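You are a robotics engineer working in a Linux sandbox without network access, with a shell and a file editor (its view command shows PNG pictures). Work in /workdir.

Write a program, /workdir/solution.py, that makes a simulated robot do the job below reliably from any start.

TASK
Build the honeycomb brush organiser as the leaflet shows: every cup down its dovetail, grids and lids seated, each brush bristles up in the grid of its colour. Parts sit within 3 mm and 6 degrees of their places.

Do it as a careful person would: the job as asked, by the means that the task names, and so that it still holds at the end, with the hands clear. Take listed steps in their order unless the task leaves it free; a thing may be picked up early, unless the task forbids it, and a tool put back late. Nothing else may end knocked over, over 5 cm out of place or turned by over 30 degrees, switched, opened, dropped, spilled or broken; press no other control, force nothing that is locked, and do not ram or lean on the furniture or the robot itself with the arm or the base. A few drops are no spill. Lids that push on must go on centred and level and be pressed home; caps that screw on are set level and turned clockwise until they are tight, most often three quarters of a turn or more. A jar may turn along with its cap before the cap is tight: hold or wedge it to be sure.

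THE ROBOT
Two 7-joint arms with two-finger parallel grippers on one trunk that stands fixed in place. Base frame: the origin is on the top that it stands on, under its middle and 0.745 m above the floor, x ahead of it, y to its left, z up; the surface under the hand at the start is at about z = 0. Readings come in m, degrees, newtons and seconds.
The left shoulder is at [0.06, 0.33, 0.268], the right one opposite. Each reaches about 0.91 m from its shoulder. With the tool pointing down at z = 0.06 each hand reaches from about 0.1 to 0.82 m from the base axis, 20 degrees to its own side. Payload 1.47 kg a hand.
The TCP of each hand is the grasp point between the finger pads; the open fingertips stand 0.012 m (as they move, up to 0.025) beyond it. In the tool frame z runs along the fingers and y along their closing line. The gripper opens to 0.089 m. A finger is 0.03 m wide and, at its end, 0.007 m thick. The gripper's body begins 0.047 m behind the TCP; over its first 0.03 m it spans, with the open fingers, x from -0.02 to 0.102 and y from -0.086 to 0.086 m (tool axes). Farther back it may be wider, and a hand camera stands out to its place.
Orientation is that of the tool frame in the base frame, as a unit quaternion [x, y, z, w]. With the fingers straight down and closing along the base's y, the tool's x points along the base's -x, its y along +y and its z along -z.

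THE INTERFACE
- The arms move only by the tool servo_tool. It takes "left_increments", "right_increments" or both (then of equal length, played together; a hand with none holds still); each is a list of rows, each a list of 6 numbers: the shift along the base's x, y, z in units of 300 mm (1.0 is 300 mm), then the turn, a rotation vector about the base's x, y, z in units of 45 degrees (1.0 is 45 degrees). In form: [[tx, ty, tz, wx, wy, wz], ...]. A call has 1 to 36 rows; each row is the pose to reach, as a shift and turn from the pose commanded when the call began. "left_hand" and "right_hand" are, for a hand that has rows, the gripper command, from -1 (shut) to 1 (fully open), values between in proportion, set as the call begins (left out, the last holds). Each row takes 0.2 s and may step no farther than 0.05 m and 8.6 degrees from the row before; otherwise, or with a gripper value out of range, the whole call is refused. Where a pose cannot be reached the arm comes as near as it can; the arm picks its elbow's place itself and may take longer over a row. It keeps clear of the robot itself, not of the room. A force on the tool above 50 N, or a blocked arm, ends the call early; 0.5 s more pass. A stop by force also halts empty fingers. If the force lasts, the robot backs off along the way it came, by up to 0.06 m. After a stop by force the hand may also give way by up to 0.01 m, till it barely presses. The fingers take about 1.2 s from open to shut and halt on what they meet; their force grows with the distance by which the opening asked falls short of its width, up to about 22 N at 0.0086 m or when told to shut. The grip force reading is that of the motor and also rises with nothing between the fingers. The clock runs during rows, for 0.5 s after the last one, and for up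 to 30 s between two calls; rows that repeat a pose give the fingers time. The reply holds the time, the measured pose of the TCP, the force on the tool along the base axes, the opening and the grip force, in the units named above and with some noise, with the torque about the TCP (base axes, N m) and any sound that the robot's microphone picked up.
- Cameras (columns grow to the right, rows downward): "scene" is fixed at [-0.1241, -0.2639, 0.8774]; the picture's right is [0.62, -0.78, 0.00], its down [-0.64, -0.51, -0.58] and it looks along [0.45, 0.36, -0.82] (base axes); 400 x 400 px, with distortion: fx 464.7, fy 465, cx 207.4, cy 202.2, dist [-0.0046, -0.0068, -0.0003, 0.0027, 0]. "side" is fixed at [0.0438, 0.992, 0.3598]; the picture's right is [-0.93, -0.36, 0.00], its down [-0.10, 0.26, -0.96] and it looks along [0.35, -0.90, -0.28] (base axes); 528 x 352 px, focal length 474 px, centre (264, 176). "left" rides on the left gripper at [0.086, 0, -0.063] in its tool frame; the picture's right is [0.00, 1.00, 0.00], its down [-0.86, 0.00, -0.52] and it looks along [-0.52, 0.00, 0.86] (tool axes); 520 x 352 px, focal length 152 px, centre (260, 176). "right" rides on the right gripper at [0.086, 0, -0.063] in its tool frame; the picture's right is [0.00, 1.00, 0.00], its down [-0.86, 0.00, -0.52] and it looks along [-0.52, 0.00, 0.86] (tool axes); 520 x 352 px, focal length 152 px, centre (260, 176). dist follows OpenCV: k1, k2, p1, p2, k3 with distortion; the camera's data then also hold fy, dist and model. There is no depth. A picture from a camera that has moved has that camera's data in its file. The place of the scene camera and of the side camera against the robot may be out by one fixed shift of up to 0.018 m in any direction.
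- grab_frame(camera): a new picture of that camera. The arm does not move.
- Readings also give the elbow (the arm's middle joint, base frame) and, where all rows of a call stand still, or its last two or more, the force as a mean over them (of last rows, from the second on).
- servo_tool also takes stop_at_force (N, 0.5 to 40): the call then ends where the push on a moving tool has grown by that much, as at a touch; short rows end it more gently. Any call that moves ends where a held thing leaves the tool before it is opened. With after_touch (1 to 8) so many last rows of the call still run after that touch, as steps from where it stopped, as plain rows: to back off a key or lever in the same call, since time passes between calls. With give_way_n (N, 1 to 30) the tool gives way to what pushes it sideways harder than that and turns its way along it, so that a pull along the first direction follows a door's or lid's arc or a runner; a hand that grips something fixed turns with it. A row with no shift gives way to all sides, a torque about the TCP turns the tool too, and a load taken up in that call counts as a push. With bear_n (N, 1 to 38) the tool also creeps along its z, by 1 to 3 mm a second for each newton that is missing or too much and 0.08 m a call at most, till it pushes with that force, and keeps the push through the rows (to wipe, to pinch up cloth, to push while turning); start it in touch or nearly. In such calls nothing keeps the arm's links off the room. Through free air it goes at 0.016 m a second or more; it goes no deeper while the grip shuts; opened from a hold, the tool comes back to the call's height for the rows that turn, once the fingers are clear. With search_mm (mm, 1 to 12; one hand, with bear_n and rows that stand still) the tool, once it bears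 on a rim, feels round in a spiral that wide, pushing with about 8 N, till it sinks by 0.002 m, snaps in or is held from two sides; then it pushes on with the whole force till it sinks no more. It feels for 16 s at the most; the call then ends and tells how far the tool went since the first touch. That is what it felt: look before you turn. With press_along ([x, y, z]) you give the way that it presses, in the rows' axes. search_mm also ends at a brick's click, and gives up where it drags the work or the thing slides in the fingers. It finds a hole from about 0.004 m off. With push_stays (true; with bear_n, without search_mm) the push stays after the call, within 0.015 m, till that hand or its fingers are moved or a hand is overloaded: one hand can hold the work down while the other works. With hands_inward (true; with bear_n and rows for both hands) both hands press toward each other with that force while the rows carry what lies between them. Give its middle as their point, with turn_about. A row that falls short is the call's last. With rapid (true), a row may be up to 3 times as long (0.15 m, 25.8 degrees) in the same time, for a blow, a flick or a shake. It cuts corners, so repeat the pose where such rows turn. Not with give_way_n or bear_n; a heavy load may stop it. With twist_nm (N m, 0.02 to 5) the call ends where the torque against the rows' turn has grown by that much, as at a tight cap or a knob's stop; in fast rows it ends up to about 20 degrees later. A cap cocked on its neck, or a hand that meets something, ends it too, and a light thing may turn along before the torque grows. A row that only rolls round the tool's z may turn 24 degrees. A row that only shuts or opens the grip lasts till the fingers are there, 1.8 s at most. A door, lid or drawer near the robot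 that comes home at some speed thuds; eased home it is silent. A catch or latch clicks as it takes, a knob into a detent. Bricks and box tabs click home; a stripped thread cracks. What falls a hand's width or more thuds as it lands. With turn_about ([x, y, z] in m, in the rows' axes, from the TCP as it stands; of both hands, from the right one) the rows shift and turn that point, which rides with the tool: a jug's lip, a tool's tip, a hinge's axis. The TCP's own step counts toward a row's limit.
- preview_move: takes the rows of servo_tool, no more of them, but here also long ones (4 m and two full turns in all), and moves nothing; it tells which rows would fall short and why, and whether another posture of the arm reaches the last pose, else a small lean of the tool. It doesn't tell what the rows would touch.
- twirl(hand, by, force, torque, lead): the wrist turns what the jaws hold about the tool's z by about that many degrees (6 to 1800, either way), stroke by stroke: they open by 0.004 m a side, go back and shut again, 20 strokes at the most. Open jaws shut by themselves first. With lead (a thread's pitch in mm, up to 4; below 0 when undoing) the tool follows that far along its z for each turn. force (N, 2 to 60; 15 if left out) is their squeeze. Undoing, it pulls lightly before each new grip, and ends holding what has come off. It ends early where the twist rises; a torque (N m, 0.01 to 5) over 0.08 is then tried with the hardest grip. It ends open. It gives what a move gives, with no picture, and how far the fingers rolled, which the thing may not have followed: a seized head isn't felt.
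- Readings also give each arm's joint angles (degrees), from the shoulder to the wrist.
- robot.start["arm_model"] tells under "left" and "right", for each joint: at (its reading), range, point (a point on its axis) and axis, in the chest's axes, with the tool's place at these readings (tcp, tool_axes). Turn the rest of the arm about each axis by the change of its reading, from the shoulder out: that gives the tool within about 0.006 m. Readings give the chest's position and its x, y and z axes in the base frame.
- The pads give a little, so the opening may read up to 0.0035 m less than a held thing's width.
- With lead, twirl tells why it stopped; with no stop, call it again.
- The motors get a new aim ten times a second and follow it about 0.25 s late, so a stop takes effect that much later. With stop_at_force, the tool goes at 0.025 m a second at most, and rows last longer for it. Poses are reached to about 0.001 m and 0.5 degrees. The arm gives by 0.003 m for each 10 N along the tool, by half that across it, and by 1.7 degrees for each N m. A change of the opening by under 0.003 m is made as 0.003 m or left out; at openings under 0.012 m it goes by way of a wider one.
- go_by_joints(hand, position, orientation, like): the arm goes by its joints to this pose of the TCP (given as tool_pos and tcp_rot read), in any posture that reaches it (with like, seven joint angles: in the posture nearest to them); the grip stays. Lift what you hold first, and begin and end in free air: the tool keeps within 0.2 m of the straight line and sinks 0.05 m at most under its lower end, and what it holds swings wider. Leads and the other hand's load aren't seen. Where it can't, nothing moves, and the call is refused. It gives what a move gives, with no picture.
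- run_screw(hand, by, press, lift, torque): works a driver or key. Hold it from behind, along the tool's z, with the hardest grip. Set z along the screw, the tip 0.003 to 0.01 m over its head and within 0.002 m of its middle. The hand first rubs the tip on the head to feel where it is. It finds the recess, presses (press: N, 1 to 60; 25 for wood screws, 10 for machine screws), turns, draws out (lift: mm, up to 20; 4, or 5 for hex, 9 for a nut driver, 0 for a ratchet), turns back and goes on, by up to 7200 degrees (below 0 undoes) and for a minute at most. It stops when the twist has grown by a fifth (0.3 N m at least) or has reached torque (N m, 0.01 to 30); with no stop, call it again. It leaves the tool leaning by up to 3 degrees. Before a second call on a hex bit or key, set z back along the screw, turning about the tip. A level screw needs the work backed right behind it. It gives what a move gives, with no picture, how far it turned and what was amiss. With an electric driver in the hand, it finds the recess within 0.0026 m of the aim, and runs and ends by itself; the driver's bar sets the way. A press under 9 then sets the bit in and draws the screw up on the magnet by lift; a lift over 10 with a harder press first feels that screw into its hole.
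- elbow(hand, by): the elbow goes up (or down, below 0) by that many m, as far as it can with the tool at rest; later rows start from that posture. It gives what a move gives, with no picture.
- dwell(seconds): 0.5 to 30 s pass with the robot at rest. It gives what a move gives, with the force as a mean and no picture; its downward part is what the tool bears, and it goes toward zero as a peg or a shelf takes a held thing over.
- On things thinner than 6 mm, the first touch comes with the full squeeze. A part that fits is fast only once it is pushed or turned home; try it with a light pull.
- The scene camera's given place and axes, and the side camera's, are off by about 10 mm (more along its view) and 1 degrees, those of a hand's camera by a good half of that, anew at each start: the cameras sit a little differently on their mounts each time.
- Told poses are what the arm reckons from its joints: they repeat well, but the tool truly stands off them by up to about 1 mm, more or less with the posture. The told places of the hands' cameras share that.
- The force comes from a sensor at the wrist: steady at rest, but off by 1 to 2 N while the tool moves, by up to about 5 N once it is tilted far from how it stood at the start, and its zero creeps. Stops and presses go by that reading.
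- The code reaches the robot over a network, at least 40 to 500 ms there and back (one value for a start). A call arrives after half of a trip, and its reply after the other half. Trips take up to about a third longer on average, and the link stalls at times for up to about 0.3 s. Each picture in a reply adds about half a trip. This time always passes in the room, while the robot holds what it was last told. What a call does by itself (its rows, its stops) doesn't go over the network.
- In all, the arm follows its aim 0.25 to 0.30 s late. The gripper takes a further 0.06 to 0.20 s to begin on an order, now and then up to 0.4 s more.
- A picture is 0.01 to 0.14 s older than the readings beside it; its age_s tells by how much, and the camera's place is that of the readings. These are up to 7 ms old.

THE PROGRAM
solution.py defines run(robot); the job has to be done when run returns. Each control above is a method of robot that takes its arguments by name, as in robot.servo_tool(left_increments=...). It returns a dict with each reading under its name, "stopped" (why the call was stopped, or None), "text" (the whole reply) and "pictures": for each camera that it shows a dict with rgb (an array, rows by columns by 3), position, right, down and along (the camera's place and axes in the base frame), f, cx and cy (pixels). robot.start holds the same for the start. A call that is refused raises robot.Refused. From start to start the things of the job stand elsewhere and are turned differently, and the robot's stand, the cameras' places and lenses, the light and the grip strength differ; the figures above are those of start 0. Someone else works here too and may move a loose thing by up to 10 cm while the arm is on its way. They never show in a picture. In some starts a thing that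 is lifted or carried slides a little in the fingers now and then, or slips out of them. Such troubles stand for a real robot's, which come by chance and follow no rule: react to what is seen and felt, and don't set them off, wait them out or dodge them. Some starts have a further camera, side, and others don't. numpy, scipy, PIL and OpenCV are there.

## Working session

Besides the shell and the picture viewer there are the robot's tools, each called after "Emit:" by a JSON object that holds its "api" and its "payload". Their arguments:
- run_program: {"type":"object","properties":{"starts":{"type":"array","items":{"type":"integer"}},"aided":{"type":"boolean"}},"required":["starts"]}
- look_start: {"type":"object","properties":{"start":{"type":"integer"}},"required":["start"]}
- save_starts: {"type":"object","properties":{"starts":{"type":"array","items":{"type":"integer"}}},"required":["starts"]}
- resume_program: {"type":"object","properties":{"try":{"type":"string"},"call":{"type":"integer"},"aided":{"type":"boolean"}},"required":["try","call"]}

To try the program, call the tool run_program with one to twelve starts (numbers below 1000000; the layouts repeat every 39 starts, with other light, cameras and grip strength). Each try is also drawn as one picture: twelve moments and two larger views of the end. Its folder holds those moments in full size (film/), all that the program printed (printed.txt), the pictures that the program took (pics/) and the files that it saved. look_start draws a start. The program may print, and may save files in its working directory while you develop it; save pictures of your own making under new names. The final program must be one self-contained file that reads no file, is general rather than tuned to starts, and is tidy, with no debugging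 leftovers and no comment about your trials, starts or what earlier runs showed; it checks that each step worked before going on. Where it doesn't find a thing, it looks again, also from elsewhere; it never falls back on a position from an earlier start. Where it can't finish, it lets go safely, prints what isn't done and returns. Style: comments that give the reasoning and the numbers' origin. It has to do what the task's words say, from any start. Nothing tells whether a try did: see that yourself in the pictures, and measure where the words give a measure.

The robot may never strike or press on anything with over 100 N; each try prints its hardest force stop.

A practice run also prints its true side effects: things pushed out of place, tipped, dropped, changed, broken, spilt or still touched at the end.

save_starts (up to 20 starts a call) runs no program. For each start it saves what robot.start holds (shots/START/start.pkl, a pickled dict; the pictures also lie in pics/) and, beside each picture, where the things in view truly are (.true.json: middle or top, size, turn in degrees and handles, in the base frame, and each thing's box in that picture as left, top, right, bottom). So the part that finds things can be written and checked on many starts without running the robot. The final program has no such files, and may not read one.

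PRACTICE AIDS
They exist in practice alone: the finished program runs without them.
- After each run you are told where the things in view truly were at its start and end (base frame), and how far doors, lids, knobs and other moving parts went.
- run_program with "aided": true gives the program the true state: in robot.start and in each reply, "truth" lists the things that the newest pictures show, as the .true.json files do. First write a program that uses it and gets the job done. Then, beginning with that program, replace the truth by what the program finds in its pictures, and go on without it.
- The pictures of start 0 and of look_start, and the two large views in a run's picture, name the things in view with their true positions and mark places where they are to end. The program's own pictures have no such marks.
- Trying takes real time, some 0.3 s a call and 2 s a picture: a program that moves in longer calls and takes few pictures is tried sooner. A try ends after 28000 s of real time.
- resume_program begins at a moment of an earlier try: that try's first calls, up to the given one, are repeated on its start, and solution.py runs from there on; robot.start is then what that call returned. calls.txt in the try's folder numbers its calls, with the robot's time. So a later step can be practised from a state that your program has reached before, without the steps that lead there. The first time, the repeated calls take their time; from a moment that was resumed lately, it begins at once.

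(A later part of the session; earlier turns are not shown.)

```bash
cd /workdir && wc -l src/*.py tools/*.py && cat src/a_geometry.py src/b_shapes.py
```

```text
   95 src/a_geometry.py
  293 src/b_shapes.py
  257 src/c_vision.py
  133 src/d_arm.py
  211 src/e_finding.py
   90 src/f_world.py
   61 tools/base.py
  115 tools/eng.py
   71 tools/lib.py
   20 tools/m1.py
   21 tools/m2.py
   46 tools/m3.py
   29 tools/m4.py
   26 tools/rec.py
   18 tools/show.py
    7 tools/up.py
   16 tools/vp.py
   23 tools/x_reach.py
   12 tools/x_room.py
   20 tools/x_survey.py
 1564 total
import itertools

import cv2
import numpy as np
from scipy import ndimage, optimize
from scipy.spatial.transform import Rotation

# ----------------------------------------------------------------------------
# Poses: 4 x 4 matrices, lengths in metres, angles in degrees.
# ----------------------------------------------------------------------------
UP = np.array([0.0, 0.0, 1.0])


def wrap(angle, period=360.0):
    return (angle + period / 2) % period - period / 2


def unit(vector):
    return np.asarray(vector, float) / max(np.linalg.norm(vector), 1e-12)


def heading(angle):
    return np.array([np.cos(np.radians(angle)), np.sin(np.radians(angle)), 0.0])


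def bearing(vector):
    return np.degrees(np.arctan2(vector[1], vector[0]))


def angle_between(a, b):
    return np.degrees(np.arccos(np.clip(unit(a) @ unit(b), -1, 1)))


def rotation(rotvec):
    return cv2.Rodrigues(np.radians(np.asarray(rotvec, float)))[0]


def rotvec_of(matrix):
    return Rotation.from_matrix(matrix[:3, :3]).as_rotvec(degrees=True)


def pose(place=(0, 0, 0), turn=None):
    matrix = np.eye(4)
    matrix[:3, 3] = place
    if turn is not None:
        matrix[:3, :3] = turn
    return matrix


def shift(x=0.0, y=0.0, z=0.0):
    return pose((x, y, z))


def spin(x=0.0, y=0.0, z=0.0):
    return pose(turn=rotation((x, y, z)))


def nudge(six):
    """A small motion: three shifts in millimetres, then a rotation vector."""
    return pose(np.asarray(six[:3]) / 1000, rotation(six[3:6]))


def inverse(matrix):
    return pose(-matrix[:3, :3].T @ matrix[:3, 3], matrix[:3, :3].T)


def apply(matrix, points):
    return np.asarray(points) @ matrix[:3, :3].T + matrix[:3, 3]


def gap_between(a, b):
    """Distance and angle from one pose to another."""
    cosine = (np.trace(a[:3, :3].T @ b[:3, :3]) - 1) / 2
    return np.linalg.norm(a[:3, 3] - b[:3, 3]), np.degrees(np.arccos(np.clip(cosine, -1, 1)))


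def turn_onto(a, b):
    """The shortest rotation that takes direction a to direction b."""
    axis = np.cross(a, b)
    if np.linalg.norm(axis) < 1e-9:
        axis = np.cross(a, [0.6, 0.8, 0.0] if abs(unit(a)[2]) > 0.5 else UP)
    return rotation(unit(axis) * angle_between(a, b))


def tilt_of(matrix):
    return angle_between(matrix[:3, 2], UP)


def yaw_of(matrix):
    """The heading of a thing's x axis once the thing is stood upright."""
    return bearing(turn_onto(matrix[:3, 2], UP) @ matrix[:3, 0])


def upright(place, yaw):
    return pose(place, rotation((0, 0, yaw)))


# ----------------------------------------------------------------------------
# Shapes. The sizes are the kit's, measured on its parts. Every part has its
# origin in the middle of its foot and z upward; a cup has its rail on +x.
# ----------------------------------------------------------------------------
FLAT = 0.0255           # half the width across flats of cup, lid, grid and hub
MOUTH = 0.023           # the same inside a cup
CUP_HEIGHT = {"tall": 0.092, "medium": 0.070, "low": 0.048}
CUP_FLOOR = 0.003
PLATE_TOP, HUB_TOP = 0.012, 0.072
SEAT_RADIUS = 0.0529    # hub axis to cup axis, in the middle of the dovetail's 1.3 mm of play
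PLUG, LID_TOP, KNOB_TOP = 0.009, 0.012, 0.027
KNOB_RADIUS = {"lid": 0.0075, "black grid": 0.006, "purple grid": 0.006}
HOLE_RING, HOLE_RADIUS = 0.0131, 0.0063
HOLE_ANGLES = (30, 150, 270)
BRUSH_LENGTH = 0.160
BRUSH_RADII = {"black brush": (0.0043, 0.0055), "purple brush": (0.005, 0.008)}  # handle, head
BOARD_TOP, RACK_TOP = 0.008, 0.050
COLOUR = {"tall": "pink", "medium": "tan", "low": "green", "lid": "white", "black grid": "dark grey",
          "purple grid": "purple", "black brush": "black", "purple brush": "purple"}
CUPS, COVERS, BRUSHES = tuple(CUP_HEIGHT), tuple(KNOB_RADIUS), tuple(BRUSH_RADII)


def polygon(radius, corners, first=0.0):
    return np.array([heading(first + 360 * k / corners)[:2] for k in range(corners)]) * radius


def hexagon(flat):
    return polygon(flat / np.cos(np.pi / 6), 6, 30)


def rectangle(x0, x1, y0, y1):
    return np.array([(x0, y0), (x1, y0), (x1, y1), (x0, y1)])


def turned(outline, angle):
    return np.asarray(outline) @ rotation((0, 0, angle))[:2, :2].T


def sides(outline):
    return zip(outline, np.roll(outline, -1, axis=0))


class Shape:
    """A thing as the program knows it.

    marks:  points on its edges, each with the edge's direction and a weight
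    rods:   cones about z, whose outline depends on where they are seen from
    solids: convex bodies, as planes, that hide what lies behind them
    skin:   points on its surface that the hand has to keep clear of
    paint:  for each of its colours, points that show that colour from all round
    """

    def __init__(self):
        self.marks, self.rods, self.solids, self.skin, self.paint = [], [], [], [], {}

    def line(self, a, b, count, weight=1.0):
        a, b = np.array(a, float), np.array(b, float)
        for share in (np.arange(count) + 0.75) / (count + 0.5):
            self.marks.append([*(a + (b - a) * share), *unit(b - a), weight])

    def ring(self, outline, z, count, weight=1.0):
        for a, b in sides(outline):
            self.line([*a, z], [*b, z], count, weight)

    def circle(self, radius, z, count, weight=1.0, middle=(0, 0, 0)):
        for angle in np.arange(count) * 360 / count:
            self.marks.append([*(heading(angle) * radius + middle + UP * z), *heading(angle + 90), weight])

    def posts(self, outline, z0, z1, count, weight=1.0):
        for corner in outline:
            self.line([*corner, z0], [*corner, z1], count, weight)

    def solid(self, outline, z0, z1):
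        planes = [[0, 0, 1, -z1], [0, 0, -1, z0]]
        for a, b in sides(np.asarray(outline, float)):
            normal = unit([b[1] - a[1], a[0] - b[0]])
            normal *= np.sign(normal @ (a - np.mean(outline, axis=0)))
            planes.append([*normal, 0, -normal @ a])
        self.solids.append(planes)

    def wall(self, outline, z0, z1, step=0.004):
        for a, b in sides(np.asarray(outline, float)):
            for point in np.linspace(a, b, int(np.linalg.norm(b - a) / step) + 1, endpoint=False):
                self.skin += [[*point, z] for z in np.linspace(z0, z1, int((z1 - z0) / step) + 2)]

    def done(self):
        most = max((len(planes) for planes in self.solids), default=1)
        self.solids = np.array([p + p[:1] * (most - len(p)) for p in self.solids], np.float32).reshape(-1, most, 4)
        self.solids[..., 3] += 1e-4     # shrunk a hair, so that no edge is hidden by its own body
        self.marks = np.array(self.marks, float).reshape(-1, 7)
        self.skin = np.array(self.skin, float).reshape(-1, 3)
        cloud = np.vstack([self.skin, self.marks[:, :3]])
        self.middle = (cloud.min(axis=0) + cloud.max(axis=0)) / 2
        self.reach = np.linalg.norm(cloud - self.middle, axis=1).max()
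        return self

    def edges(self, eye):
        """The marks, with those of the rods' outlines as seen from eye."""
        found = [self.marks]
        for r0, z0, r1, z1, count, weight in self.rods:
            share = ((np.arange(count) + 0.75) / (count + 0.5))[:, None]
            slope = (r1 - r0) / (z1 - z0)
            cosine = (r0 + slope * (eye[2] - z0)) / max(np.hypot(*eye[:2]), 1e-6)
            for side in (1, -1) if abs(cosine) < 0.95 else ():
                out = heading(bearing(eye) + side * np.degrees(np.arccos(cosine)))
                a, b = out * r0 + UP * z0, out * r1 + UP * z1
                found.append(np.hstack([a + (b - a) * share, np.tile([*unit(b - a), weight], (count, 1))]))
        return np.vstack(found)

    def hides(self, eye, points):
        """Which lines of sight from eye to the points pass through the body."""
        planes = self.solids.transpose(1, 0, 2)
        start = (planes[..., :3] @ eye.astype(np.float32) + planes[..., 3])[..., None]
        end = planes[..., :3] @ points.T.astype(np.float32) + planes[..., 3:]
        with np.errstate(all="ignore"):
            crossing = start / (start - end)
        enters = np.where(start > 0, np.where(end > 0, 2, crossing), 0).max(axis=0)
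        leaves = np.where((start <= 0) & (end > 0), crossing, 1).min(axis=0)
        return (enters < leaves).any(axis=0)


def stand_shape():
    """A round plate and a hollow hub, whose corner posts form six dovetail slots."""
    shape = Shape()
    bore, back, mouth, root = 0.0163, 0.0199, 0.0062, 0.0101
    corner = FLAT * np.tan(np.pi / 6)
    slot = np.array([(FLAT, -corner), (FLAT, -mouth), (back, -root), (back, root), (FLAT, mouth), (FLAT, corner)])
    shape.ring(hexagon(bore), HUB_TOP, 5)
    shape.ring(hexagon(bore), PLATE_TOP, 2, 0.3)
    shape.circle(0.09, PLATE_TOP - 0.001, 48, 0.3)
    shape.solid(polygon(0.088, 6), 0, PLATE_TOP - 0.002)
    for angle in range(0, 360, 60):
        face = turned(slot, angle)
        for a, b, count in zip(face, face[1:], (2, 1, 4, 1, 2)):
            shape.line([*a, HUB_TOP], [*b, HUB_TOP], count, 1.0 if count != 2 else 0.6)
        shape.posts(face[[1, 4]], PLATE_TOP, HUB_TOP, 4, 0.6)
        shape.solid(turned(rectangle(bore, back, -0.0113, 0.0113), angle), PLATE_TOP, HUB_TOP)
        shape.solid(np.vstack([face[3:], turned(slot[1:3], angle + 60)]), PLATE_TOP, HUB_TOP)
    shape.wall(hexagon(FLAT), PLATE_TOP, HUB_TOP)
    shape.wall(hexagon(bore), HUB_TOP - 0.001, HUB_TOP)
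    for radius in (0.09, 0.075, 0.06, 0.045):
        shape.wall(polygon(radius, 24), PLATE_TOP - 0.001, PLATE_TOP, 0.01)
    return shape.done()


RAIL = np.array([(FLAT, -0.0044), (0.0317, -0.0078), (0.0317, 0.0078), (FLAT, 0.0044)])
RAIL_TOP = 0.042


def add_rail(shape):
    for a, b, count in zip(RAIL, RAIL[1:], (1, 4, 1)):
        shape.line([*a, RAIL_TOP], [*b, RAIL_TOP], count)
    shape.posts(RAIL[1:3], 0.002, RAIL_TOP, 7)
    shape.solid(RAIL, 0.002, RAIL_TOP)
    shape.wall(RAIL, 0.0, RAIL_TOP)
    return shape


def cup_shape(kind):
    """A cup's body, alike from all six sides. A 1.5 mm chamfer runs round its foot."""
    shape, height = Shape(), CUP_HEIGHT[kind]
    shape.ring(hexagon(FLAT), height, 5)
    shape.ring(hexagon(MOUTH), height, 5)
    shape.ring(hexagon(FLAT), 0.0015, 4, 0.6)
    shape.ring(hexagon(MOUTH), CUP_FLOOR, 3, 0.5)
    shape.posts(hexagon(FLAT), 0.0015, height, int(height / 0.009))
    for angle in range(0, 360, 60):
        # The walls overlap at the corners, so that no line of sight slips through a seam.
        wall = [(MOUTH, -0.0161), (FLAT, -0.0147), (FLAT, 0.0147), (MOUTH, 0.0161)]
        shape.solid(turned(wall, angle), 0.0015, height)
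    shape.solid(hexagon(MOUTH + 0.001), 0, CUP_FLOOR)
    shape.wall(hexagon(FLAT), 0, height)
    shape.paint[COLOUR[kind]] = np.array([(*point, z) for point in polygon(0.014, 3) for z in (0.012, height - 0.008)])
    return shape


def cover_shape(kind):
    """A lid or a grid: a plug, a plate and a round knob; a grid has three holes as well."""
    shape, knob = Shape(), KNOB_RADIUS[kind]
    shape.ring(hexagon(FLAT - 0.0002), LID_TOP, 6)
    shape.ring(hexagon(FLAT - 0.0002), PLUG, 2, 0.3)
    shape.ring(hexagon(0.021), 0, 3, 0.4)
    shape.circle(knob - 0.0003, KNOB_TOP - 0.0003, 12, 0.7)
    shape.circle(knob, LID_TOP, 10, 0.7)
    shape.rods.append((knob, LID_TOP, knob, KNOB_TOP, 3, 0.7))
    for angle in HOLE_ANGLES if kind != "lid" else ():
        shape.circle(HOLE_RADIUS, LID_TOP, 10, 0.8, heading(angle) * HOLE_RING)
    shape.solid(hexagon(FLAT - 0.0002), PLUG, LID_TOP)
    shape.solid(hexagon(0.021), 0, PLUG)
    shape.solid(polygon(knob - 0.0004, 8), LID_TOP, KNOB_TOP - 0.0003)
    shape.wall(hexagon(FLAT), PLUG, LID_TOP)
    shape.wall(hexagon(0.015), LID_TOP - 0.001, LID_TOP)
    shape.wall(hexagon(0.022), 0, 0.001)
    shape.wall(polygon(knob, 10), LID_TOP, KNOB_TOP)
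    shape.paint["warm"] = np.array([(0, 0, 0.018), (0, 0, 0.022)])
    shape.paint[COLOUR[kind]] = np.array([(*point, LID_TOP) for point in polygon(0.0195, 6)])
    return shape.done()


FERRULE = (0.112, 0.136)


def brush_shape(kind):
    """A handle with a tapered end, a copper ferrule and an egg-shaped head."""
    shape, (handle, head) = Shape(), BRUSH_RADII[kind]
    profile = [(0.6 * handle, 0.002), (handle, 0.02), (handle, FERRULE[0]), (handle, FERRULE[1]),
               (head, 0.146), (0.9 * head, 0.153)]
    for ((r0, z0), (r1, z1)), count in zip(zip(profile, profile[1:]), (3, 12, 4, 2, 1)):
        shape.rods.append((r0, z0, r1, z1, count, 1.0))
        shape.solid(polygon(min(r0, r1) * 0.98, 6), z0, z1)
        shape.wall(polygon(max(r0, r1), 8), z0, z1, 0.005)
    for z in FERRULE:
        shape.circle(handle, z, 10, 0.7)
    shape.wall(polygon(0.6 * head, 6), BRUSH_LENGTH - 0.001, BRUSH_LENGTH)
    shape.paint["copper"] = np.outer((0.119, 0.124, 0.129), UP)
    shape.paint[COLOUR[kind]] = np.outer((0.07, 0.08, 0.09, 0.1), UP)
    return shape.done()


def leaflet_shape():
    """An A3 board, printed with two rows of four panels. It faces -x."""
    shape, half, height = Shape(), 0.213, 0.305
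    for y in (-half, -0.104, 0, 0.104, half):
        shape.line((0, y, 0), (0, y, 0.27), 14)
    for z in (0, 0.14, height):
        shape.line((0, -half, z), (0, half, z), 24)
    for angle in range(0, 360, 15):     # the disc of the view from above
        out, along = heading(angle), heading(angle + 90)
        shape.marks.append([0, 0.046 * out[0] - 0.155, 0.046 * out[1] + 0.064, 0, *along[:2], 1])
    shape.solid(rectangle(0, 0.02, -half, half), 0, height)
    shape.skin = [(0, y, z) for y in np.linspace(-half, half, 72) for z in np.linspace(0, height, 52)]
    return shape.done()


def prism_shape(outline, z0, z1, step=0.01):
    """A plain obstacle."""
    shape = Shape()
    shape.solid(outline, z0, z1)
    middle = np.mean(outline, axis=0)
    shape.wall(outline, z0, z1, step)
    for share in (0.7, 0.4, 0.1):
        shape.wall(middle + (outline - middle) * share, z1 - 0.001, z1, step)
    return shape.done()


SHAPES = {"stand": stand_shape(), "leaflet": leaflet_shape()}
SHAPES.update({kind: add_rail(cup_shape(kind)).done() for kind in CUPS})
SHAPES.update({kind: cover_shape(kind) for kind in COVERS})
SHAPES.update({kind: brush_shape(kind) for kind in BRUSHES})
PLAIN_CUPS = {kind: cup_shape(kind).done() for kind in CUPS}
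RAIL_ALONE = add_rail(Shape()).done()


# ----------------------------------------------------------------------------
# The gripper, in the tool frame.
# ----------------------------------------------------------------------------
FULL_OPENING = 0.089
MOUNT = pose((0.086, 0, -0.063), spin(y=-31.2)[:3, :3] @ spin(z=90)[:3, :3])    # the hand camera as told


def fingertip(gap):
    """How far the tips stand beyond the TCP: they swing on 55 mm links, from 12 mm (open) to 25 mm."""
    return np.sqrt(0.055 ** 2 - (gap / 2 - 0.009) ** 2) - 0.030


def hand_boxes(gap):
    """The hand as boxes, each [low corner, high corner]. The first four are the fingers."""
    tip, y = fingertip(gap), gap / 2
    one_side = [[(-0.015, y, tip - 0.05), (0.015, y + 0.007, tip)],                      # pad
                [(-0.009, y + 0.007, tip - 0.05), (0.009, y + 0.013, tip - 0.009)],      # its backing
                [(-0.015, y + 0.002, -0.06), (0.015, y + 0.021, tip - 0.046)],           # inner link
                [(-0.009, y + 0.013, -0.06), (0.009, y + 0.034, tip - 0.040)],           # outer link
                [(-0.009, y + 0.030, -0.10), (0.009, y + 0.050, tip - 0.054)]]
    boxes = []
    for low, high in one_side:
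        boxes += [[low, high], [(low[0], -high[1], low[2]), (high[0], -low[1], high[2])]]
    boxes += [[(-0.021, -0.05, -0.08), (0.021, 0.05, -0.047)],      # body, widening toward the wrist
              [(-0.038, -0.05, -0.25), (0.038, 0.05, -0.075)],
              [(-0.060, -0.025, -0.13), (-0.030, 0.025, -0.075)],   # box on its back
              [(0.030, -0.008, -0.125), (0.095, 0.008, -0.065)],    # camera bracket
              [(0.068, -0.020, -0.090), (0.112, 0.020, -0.045)]]    # camera
    return np.array(boxes)


def hand_shape(gap):
    """What the hand hides from its own camera, with 1 mm to spare."""
    shape = Shape()
    for low, high in hand_boxes(gap)[:12] + np.array([-0.001, 0.001])[:, None]:
        shape.solid(rectangle(low[0], high[0], low[1], high[1]), low[2], high[2])
        shape.skin += [low, high]
    return shape.done()
```

```bash
cd /workdir && cat src/c_vision.py
```

```text
# ----------------------------------------------------------------------------
# Vision: a thing is found by laying its shape over the edges in the pictures.
# ----------------------------------------------------------------------------
# Colours against the table's white, in logarithms so that shade changes only the last trait:
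# the range of hue (0 is red, 90 blue), of its strength, and of lightness.
ANY = (-180, 180)
PALETTE = {"pink": ((-35, 18), (0.13, 2), ANY), "tan": ((-75, -45), (0.1, 0.42), ANY),
           "green": ((-168, -95), (0.08, 2), ANY), "purple": ((15, 80), (0.18, 2), ANY),
           "copper": ((-66, -35), (0.3, 2), ANY), "warm": ((-75, -25), (0.12, 2), ANY),
           "white": (ANY, (0, 0.1), (-0.85, 2)), "dark grey": (ANY, (0, 0.2), (-4, -0.35)),
           "black": (ANY, (0, 0.35), (-4, -0.8))}


class View:
    """One picture of a hand camera."""

    def __init__(self, picture, arm):
        axes = np.array([picture["right"], picture["down"], picture["along"]]).T
        self.told = pose(picture["position"], Rotation.from_matrix(axes).as_matrix())
        self.tool = self.told @ inverse(MOUNT)
        self.arm, self.hand = arm, hand_shape(arm.gap)
        self.rgb = np.ascontiguousarray(picture["rgb"], np.uint8)
        self.focal = float(picture["f"])
        self.centre = np.array([picture["cx"], picture["cy"]]) - 0.5   # pixel middles lie on whole numbers
        self.size = np.array(self.rgb.shape[1::-1])
        self.fields = {}

    @property
    def camera(self):
        return self.told @ self.arm.camera_error

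    @property
    def tones(self):
        """The picture, smoothed against grain; the root makes edges in shade count like those in light."""
        return self.cached("tones", lambda: cv2.GaussianBlur(16 * np.sqrt(self.rgb + np.float32(8)), (0, 0), 0.6))

    def cached(self, key, make):
        if key not in self.fields:
            self.fields[key] = make()
        return self.fields[key]

    def pixels(self, points):
        """Where points, given in the camera's frame, lie in the picture."""
        return points[..., :2] / np.maximum(points[..., 2:], 1e-3) * self.focal + self.centre

    def shows(self, points, others=()):
        """Which points of the room are in the picture, hidden neither by the hand nor by others."""
        camera = self.camera
        local = apply(inverse(camera), points)
        spots = self.pixels(local)
        clear = (local[:, 2] > 0.02) & np.all((spots > 3) & (spots < self.size - 4), axis=1)
        for shape, place in [(self.hand, self.tool), *others]:
            if not clear.any():
                break
            back = inverse(place)
            eye, ends = apply(back, camera[:3, 3]), apply(back, points[clear])
            rays = ends - eye
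            share = np.clip(rays @ (shape.middle - eye) / (rays * rays).sum(axis=1), 0, 1)
            if np.linalg.norm(eye + rays * share[:, None] - shape.middle, axis=1).min() < shape.reach:
                clear[clear] = ~shape.hides(eye, ends)
        return clear

    def visible_edges(self, shape, place, others=()):
        marks = shape.edges(apply(inverse(place), self.camera[:3, 3]))
        return marks[self.shows(apply(place, marks[:, :3]), [(shape, place), *others])]

    def match(self, marks, to_camera, span):
        """Look across each mark, span pixels either way, for the picture's edge.

        Gives the edge's offset, how clear it is (0 to 1), the mark's weight, and how the
        offset changes with the twelve numbers of to_camera.
        """
        points = apply(to_camera, marks[:, :3])
        spots = self.pixels(points)
        along = self.pixels(points + marks[:, 3:6] @ to_camera[:3, :3].T * 1e-3) - spots
        scale = np.linalg.norm(along, axis=1) + 1e-9
        along /= scale[:, None]
        across = along[:, ::-1] * (1, -1)
        steps = np.arange(-span - 1, span + 1.01, 0.5)
        line = spots[:, None] + across[:, None] * steps[:, None]
        profile = sum(cv2.remap(self.tones, (line + k * along[:, None]).astype(np.float32), None, cv2.INTER_CUBIC,
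                                borderMode=cv2.BORDER_REPLICATE) for k in (-1, 0, 1)) / 3
        slope = np.linalg.norm(profile[:, 2:] - profile[:, :-2], axis=2)
        before, here, after = slope[:, :-2], slope[:, 1:-1], slope[:, 2:]
        offsets = steps[2:-2] + 0.25 * (after - before) / np.maximum(2 * here - before - after, 1e-6)
        # Grain alone gives slopes of about 2 a pixel; an edge counts half at 6.
        clarity = ((here >= before) & (here > after)) * here ** 2 / (here ** 2 + 6.0 ** 2)
        best = np.arange(len(marks)), (clarity * np.exp(-2 * (steps[2:-2] / span) ** 2)).argmax(axis=1)
        depth = np.maximum(points[:, 2:], 1e-3)
        rate = np.hstack([across, -(across * points[:, :2]).sum(axis=1, keepdims=True) / depth]) * self.focal / depth
        rate = rate[:, :, None] * np.hstack([marks[:, :3], np.ones((len(marks), 1))])[:, None]
        # Marks are about 4 mm apart: those that crowd closer than 3 pixels share their weight.
        weight = marks[:, 6] * np.minimum(1, scale * 4 / 3)
        return np.where(clarity[best] > 0, offsets[best], 0), clarity[best], weight, rate.reshape(-1, 12)

    def edge_field(self, blur):
        """Edge directions, as doubled angles so that dark to light equals light to dark, spread by blur."""
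        def make():
            dx, dy = (cv2.Sobel(self.tones, cv2.CV_32F, *order, scale=1 / 8) for order in ((1, 0), (0, 1)))
            power = (dx * dx + dy * dy).sum(axis=2) + 6.0 ** 2
            field = np.dstack([(dy * dy - dx * dx).sum(axis=2) / power, -2 * (dx * dy).sum(axis=2) / power])
            field = cv2.GaussianBlur(field * self.open_part()[..., None], (0, 0), blur)
            return np.dstack([field, self.open_part()])
        return self.cached(("edges", blur), make)

    def open_part(self):
        """1 where the picture shows the room and 0 where it shows the hand."""
        def make():
            spots = np.dstack(np.meshgrid(np.arange(1.5, self.size[0], 4), np.arange(1.5, self.size[1], 4)))
            rays = np.dstack([(spots - self.centre) / self.focal, np.ones(spots.shape[:2])]).reshape(-1, 3)
            lens = MOUNT @ self.arm.camera_error
            hidden = self.hand.hides(lens[:3, 3], apply(lens, rays)).reshape(spots.shape[:2])
            hidden = ndimage.binary_dilation(hidden)
            return cv2.resize(np.float32(~hidden), tuple(self.size), interpolation=cv2.INTER_NEAREST)
        return self.cached("open", make)

    def painted(self, colour):
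        """1 where the picture has a colour of the palette, -1 where it has not, 0 on the hand."""
        def classify():
            pixels = self.rgb[self.open_part() > 0][::7].astype(np.float32) + 1
            grey = pixels[pixels.max(axis=1) < 1.3 * pixels.min(axis=1)]
            grey = grey if len(grey) > 100 else pixels
            level = grey.sum(axis=1)
            white = np.median(grey[level >= np.percentile(level, 60)], axis=0)     # the table
            red, green, blue = cv2.split(np.log(cv2.GaussianBlur(self.rgb / white, (0, 0), 0.7) + 0.03))
            traits = (np.degrees(np.arctan2(blue - green, red - green)), np.hypot(blue - green, red - green),
                      (red + green + blue) / 3)
            inside = {name: np.all([(low <= trait) & (trait <= high) for trait, (low, high) in zip(traits, bounds)],
                                   axis=0) for name, bounds in PALETTE.items()}
            return {name: np.int8((2 * mask - 1) * self.open_part()) for name, mask in inside.items()}
        return self.cached("palette", classify)[colour]

    def colour_votes(self, points, colour):
        """The same at points of the room, with 0 for those outside the picture."""
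        spots = np.round(self.pixels(apply(inverse(self.camera), points))).astype(int)
        within = np.all((spots >= 0) & (spots < self.size), axis=-1)
        return self.painted(colour)[spots[..., 1] * within, spots[..., 0] * within] * within

    def nearness(self, points):
        """How much this view counts at the points: less and less beyond 0.2 m."""
        return np.float32(np.minimum(1, 0.2 / np.linalg.norm(points - self.camera[:3, 3], axis=-1)) ** 3)


class Fit:
    """How a shape lies over the pictures: its pose, the share of its visible edges that the
    pictures bear out, and how much of it was visible (in marks)."""

    def __init__(self, place, support, seen):
        self.pose, self.support, self.seen = place, support, seen


def adjust(terms, slack, spans):
    """Least squares on the distances from marks to the pictures' edges.

    terms: (view, marks, function from the unknowns to the marks' frame in the camera's)
    slack: how far each unknown is expected to lie from 0
    spans: how many pixels far to look for edges, round by round
    """
    unknowns, steps = np.zeros(len(slack)), np.eye(len(slack)) * 0.01
    prior = np.diag(0.5 / np.square(slack))     # edges are good to about 0.7 pixels, as neighbours err alike
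    terms = [term for term in terms if len(term[1])]
    for span in spans if terms else ():
        rows = []
        for view, marks, frame in terms:
            now = frame(unknowns)
            offset, clarity, weight, rate = view.match(marks, now, span)
            change = np.array([(frame(unknowns + step) - now)[:3].ravel() for step in steps]).T / 0.01
            rows.append(np.column_stack([offset, clarity * weight, rate @ change]))
        rows = np.vstack(rows)
        offset, weight, jacobian, move = rows[:, 0], rows[:, 1], rows[:, 2:], np.zeros(len(slack))
        for _ in range(4):
            robust = weight / (1 + ((offset - jacobian @ move) / (0.25 * span)) ** 2)
            move = np.linalg.solve(jacobian.T @ (jacobian * robust[:, None]) + prior,
                                   jacobian.T @ (robust * offset) - prior @ unknowns)
        unknowns = unknowns + move
    return unknowns


def judge(shape, place, views, others=(), edges=None):
    borne = seen = 0.0
    for view in views:
        marks = view.visible_edges(shape, place, others) if edges is None else edges(view)
        if len(marks):
            offset, clarity, weight, _ = view.match(marks, inverse(view.camera) @ place, 2)
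            borne += (weight * clarity * np.exp(-(offset / 0.8) ** 2)).sum()
            seen += weight.sum()
    return Fit(place, borne / max(seen, 1e-6), seen)


# Slack in millimetres and degrees along and about a thing's own axes.
FREE = (8, 8, 8, 10, 10, 10)
ON_TABLE = (8, 8, 0.01, 0.01, 0.01, 8)
WIDE, NARROW = (5, 4, 3, 2, 2, 1.5), (3, 2, 1.5, 1.5)


def refine(shape, place, views, others=(), slack=FREE, spans=WIDE, pivot=None):
    """Settle a rough pose onto the pictures' edges."""
    pivot = shift(*(shape.middle if pivot is None else pivot))
    start, back = place @ pivot, inverse(pivot)
    terms = [(view, view.visible_edges(shape, place, others),
              lambda x, first=inverse(view.camera) @ start: first @ nudge(x) @ back) for view in views]
    return judge(shape, start @ nudge(adjust(terms, slack, spans)) @ back, views, others)


def sweep(view, marks, places, blur):
    """Lay marks, already turned, at many places of the room: the same marks at all, or its own at each.

    Gives for each place the agreement with the picture's edges and the weight of the marks in sight.
    """
    back, marks = np.float32(inverse(view.camera)), np.float32(marks)
    points, along = (marks[..., k:k + 3] @ back[:3, :3].T for k in (0, 3))
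    origins = apply(back, np.float32(places))
    x, y, z = (origins[:, k, None] + points[..., k] for k in range(3))
    z = np.maximum(z, 1e-3)
    x, y = x / z, y / z
    dx, dy = along[..., 0] - x * along[..., 2], along[..., 1] - y * along[..., 2]
    centre = np.float32(view.centre)
    found = cv2.remap(view.edge_field(blur), x * view.focal + centre[0], y * view.focal + centre[1], cv2.INTER_LINEAR)
    agreement = (found[..., 0] * (dx * dx - dy * dy) + found[..., 1] * 2 * dx * dy) / (dx * dx + dy * dy + 1e-6)
    return (agreement * marks[..., 6]).sum(axis=1), (found[..., 2] * marks[..., 6]).sum(axis=1)


def search(marks_for, turns, places, views, blur=1.5):
    """Try every turn at every place; give each place's best score and the turn that has it.

    marks_for(view, turn) gives the marks to try, about the point that is to lie at the place.
    Views count the more the nearer they are and the more of the marks they show.
    """
    scores = np.zeros((len(turns), len(places)), np.float32)
    nearness = [view.nearness(places) for view in views]
    for row, turn in zip(scores, turns):
        total = np.full(len(places), 2.0, np.float32)     # keeps a few stray marks from scoring high
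        for view, near in zip(views, nearness):
            marks = marks_for(view, turn)
            if len(marks) and near.max() > 0.05:
                marks = np.hstack([marks[:, :3] @ turn.T, marks[:, 3:6] @ turn.T, marks[:, 6:]])
                agreement, weight = sweep(view, marks, places, blur)
                row += agreement * near
                total += weight * near
        row /= total
    return scores.max(axis=0), scores.argmax(axis=0)


def lattice(low, high, step):
    axes = [np.linspace(a, b, int(round((b - a) / step)) + 1) for a, b in zip(low, high)]
    return np.array(np.meshgrid(*axes)).reshape(3, -1).T


def peaks(scores, places, apart, most):
    """Indices of the best places that lie at least apart from each other."""
    scores, found = scores.copy(), []
    while len(found) < most and scores.max(initial=0) > 0:
        found.append(scores.argmax())
        scores[np.linalg.norm(places - places[found[-1]], axis=1) < apart] = 0
    return found
```

```bash
cd /workdir && cat src/d_arm.py
```

```text
# ----------------------------------------------------------------------------
# The arms.
# ----------------------------------------------------------------------------
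class Setback(Exception):
    """A step did not work; the job looks again and tries anew."""


def hand_pose(place, camera_side, pitch=0.0):
    """The tool pointing down, its camera toward the heading camera_side; pitch lifts the camera's side."""
    return pose(place, rotation((0, 0, camera_side)) @ rotation((180, 0, 0)) @ rotation((0, pitch, 0)))


def between(a, b, share):
    return pose(a[:3, 3] + (b[:3, 3] - a[:3, 3]) * share,
                rotation(rotvec_of(b[:3, :3] @ a[:3, :3].T) * share) @ a[:3, :3])


class Arm:
    def __init__(self, robot, name):
        self.robot, self.name = robot, name
        model = robot.start["arm_model"][name]
        chest = pose(robot.start["chest position"], np.array(robot.start["chest axes"]).T)
        self.zero, self.limits = np.array(model["at"]), np.array(model["range"])
        self.points = apply(chest, model["point"])
        self.axes = np.array([unit(chest[:3, :3] @ axis) for axis in model["axis"]])
        self.home = chest @ pose(model["tcp"], Rotation.from_matrix(np.array(model["tool_axes"]).T).as_matrix())
        self.shoulder = self.points[0]
        self.camera_error = np.eye(4)
        self.take(robot.start)
        self.aim = self.tool

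    def take(self, reply):
        self.tool = pose(reply[self.name + "_tool_pos"], Rotation.from_quat(reply[self.name + "_tcp_rot"]).as_matrix())
        self.joints = np.array(reply[self.name + "_joint angles"], float)
        self.gap = reply[self.name + "_finger_gap"]
        self.force = np.array(reply[self.name + "_wrist_force"])
        return reply["stopped"]

    # Kinematics, used to choose postures and to foresee where the links pass.
    def forward(self, joints):
        """The tool's pose, and a point on each joint's axis with that axis."""
        turn, offset, points, axes = np.eye(3), np.zeros(3), [], []
        for point, axis, angle in zip(self.points, self.axes, joints - self.zero):
            points.append(turn @ point + offset)
            axes.append(turn @ axis)
            turn = turn @ rotation(axis * angle)
            offset = points[-1] - turn @ point
        return pose(offset, turn) @ self.home, np.array(points), np.array(axes)

    def solve(self, goal, joints):
        """Joint angles near the given ones that reach goal, with the third (the elbow's swing) kept."""
        joints, free = np.array(joints, float), [0, 1, 3, 4, 5, 6]
        for _ in range(25):
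            tool, points, axes = self.forward(joints)
            turn = cv2.Rodrigues(goal[:3, :3] @ tool[:3, :3].T)[0].ravel()
            error = np.concatenate([goal[:3, 3] - tool[:3, 3], 0.2 * turn])     # a radian counts as 0.2 m
            if np.linalg.norm(error) < 3e-4:
                return joints
            jacobian = np.vstack([np.cross(axes, tool[:3, 3] - points).T, 0.2 * axes.T])[:, free]
            step = np.degrees(jacobian.T @ np.linalg.solve(jacobian @ jacobian.T + 1e-5 * np.eye(6), error))
            joints[free] += step * min(1, 30 / np.abs(step).max())
        return None

    def allows(self, joints):
        return (joints is not None and np.all(joints > self.limits[:, 0] + 5) and np.all(joints < self.limits[:, 1] - 5)
                and joints[3] > 35)     # the elbow well short of straight

    def postures(self, goal):
        """Postures that reach goal: elbow up first, then swung aside, then with the wrist turned over,
        which reaches closest to the arm's own foot."""
        wrist = goal[:3, 3] - 0.247 * goal[:3, 2] - self.shoulder
        if np.linalg.norm(wrist) > 0.72:
            return
        sense, out = np.sign(self.axes[0, 2]), bearing(wrist)
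        roll = -sense * (bearing(turn_onto(goal[:3, 2], -UP) @ goal[:3, 0]) - out)
        for swing, over in ((0, 0), (25, 0), (-25, 0), (55, 0), (-55, 0), (20, 1), (-20, 1), (50, 1), (-50, 1)):
            joints = self.solve(goal, [sense * out, -20, swing, 130, 180 * over, 70 - 140 * over, roll + 180 * over])
            if joints is not None and self.allows(wrap(joints + (0, 0, 0, -90, 0, 0, 0)) + (0, 0, 0, 90, 0, 0, 0)):
                yield wrap(joints)

    # Motion.
    def rows(self, poses):
        return [[*((p[:3, 3] - self.aim[:3, 3]) / 0.3), *(rotvec_of(p[:3, :3] @ self.aim[:3, :3].T) / 45)]
                for p in poses]

    def servo(self, poses, **options):
        stopped = self.take(self.robot.servo_tool(**{self.name + "_increments": self.rows(poses)}, **options))
        # After a stop, or short of its aim, the robot counts the next rows from about where the tool is.
        distance, angle = gap_between(self.tool, poses[-1])
        self.aim = self.tool if stopped or distance > 0.002 or angle > 1.5 else poses[-1]
        return stopped

    def line(self, goal, speed):
        distance, angle = gap_between(self.aim, goal)
        count = int(np.clip(np.ceil(max(distance / (0.2 * speed), angle / 7)), 1, 35))
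        return [between(self.aim, goal, k / count) for k in range(1, count + 1)]

    def glide(self, goal, speed=0.15):
        """Go straight through free air and come to rest."""
        for _ in range(3):
            if self.servo(self.line(goal, speed) + [goal]):
                raise Setback("the %s hand was stopped on its way" % self.name)
            if self.aim is goal:
                return
        raise Setback("the %s hand falls short of its goal" % self.name)

    def probe(self, goal, force, speed=0.025):
        """Go straight until the push has grown by force. Gives the distance left to go."""
        self.servo(self.line(goal, speed), stop_at_force=force)
        return gap_between(self.tool, goal)[0]

    def can_follow(self, poses):
        return "short" not in self.robot.preview_move(**{self.name + "_increments": self.rows(poses)})["text"]

    def swing(self, goal, joints):
        """Go by the joints into a chosen posture."""
        try:
            reply = self.robot.go_by_joints(hand=self.name, position=goal[:3, 3].tolist(), like=joints.tolist(),
                                            orientation=Rotation.from_matrix(goal[:3, :3]).as_quat().tolist())
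        except self.robot.Refused as refusal:
            raise Setback("the %s arm cannot swing there: %s" % (self.name, refusal))
        stopped = self.take(reply)
        self.aim = self.tool if stopped or gap_between(self.tool, goal)[0] > 0.003 else goal
        if stopped:
            raise Setback("the %s arm was stopped in its swing" % self.name)

    def set_gap(self, width):
        self.servo([self.aim], **{self.name + "_hand": float(np.clip(2 * width / FULL_OPENING - 1, -1, 1))})

    def look(self):
        return View(self.robot.grab_frame(camera=self.name)["pictures"][self.name], self)
```

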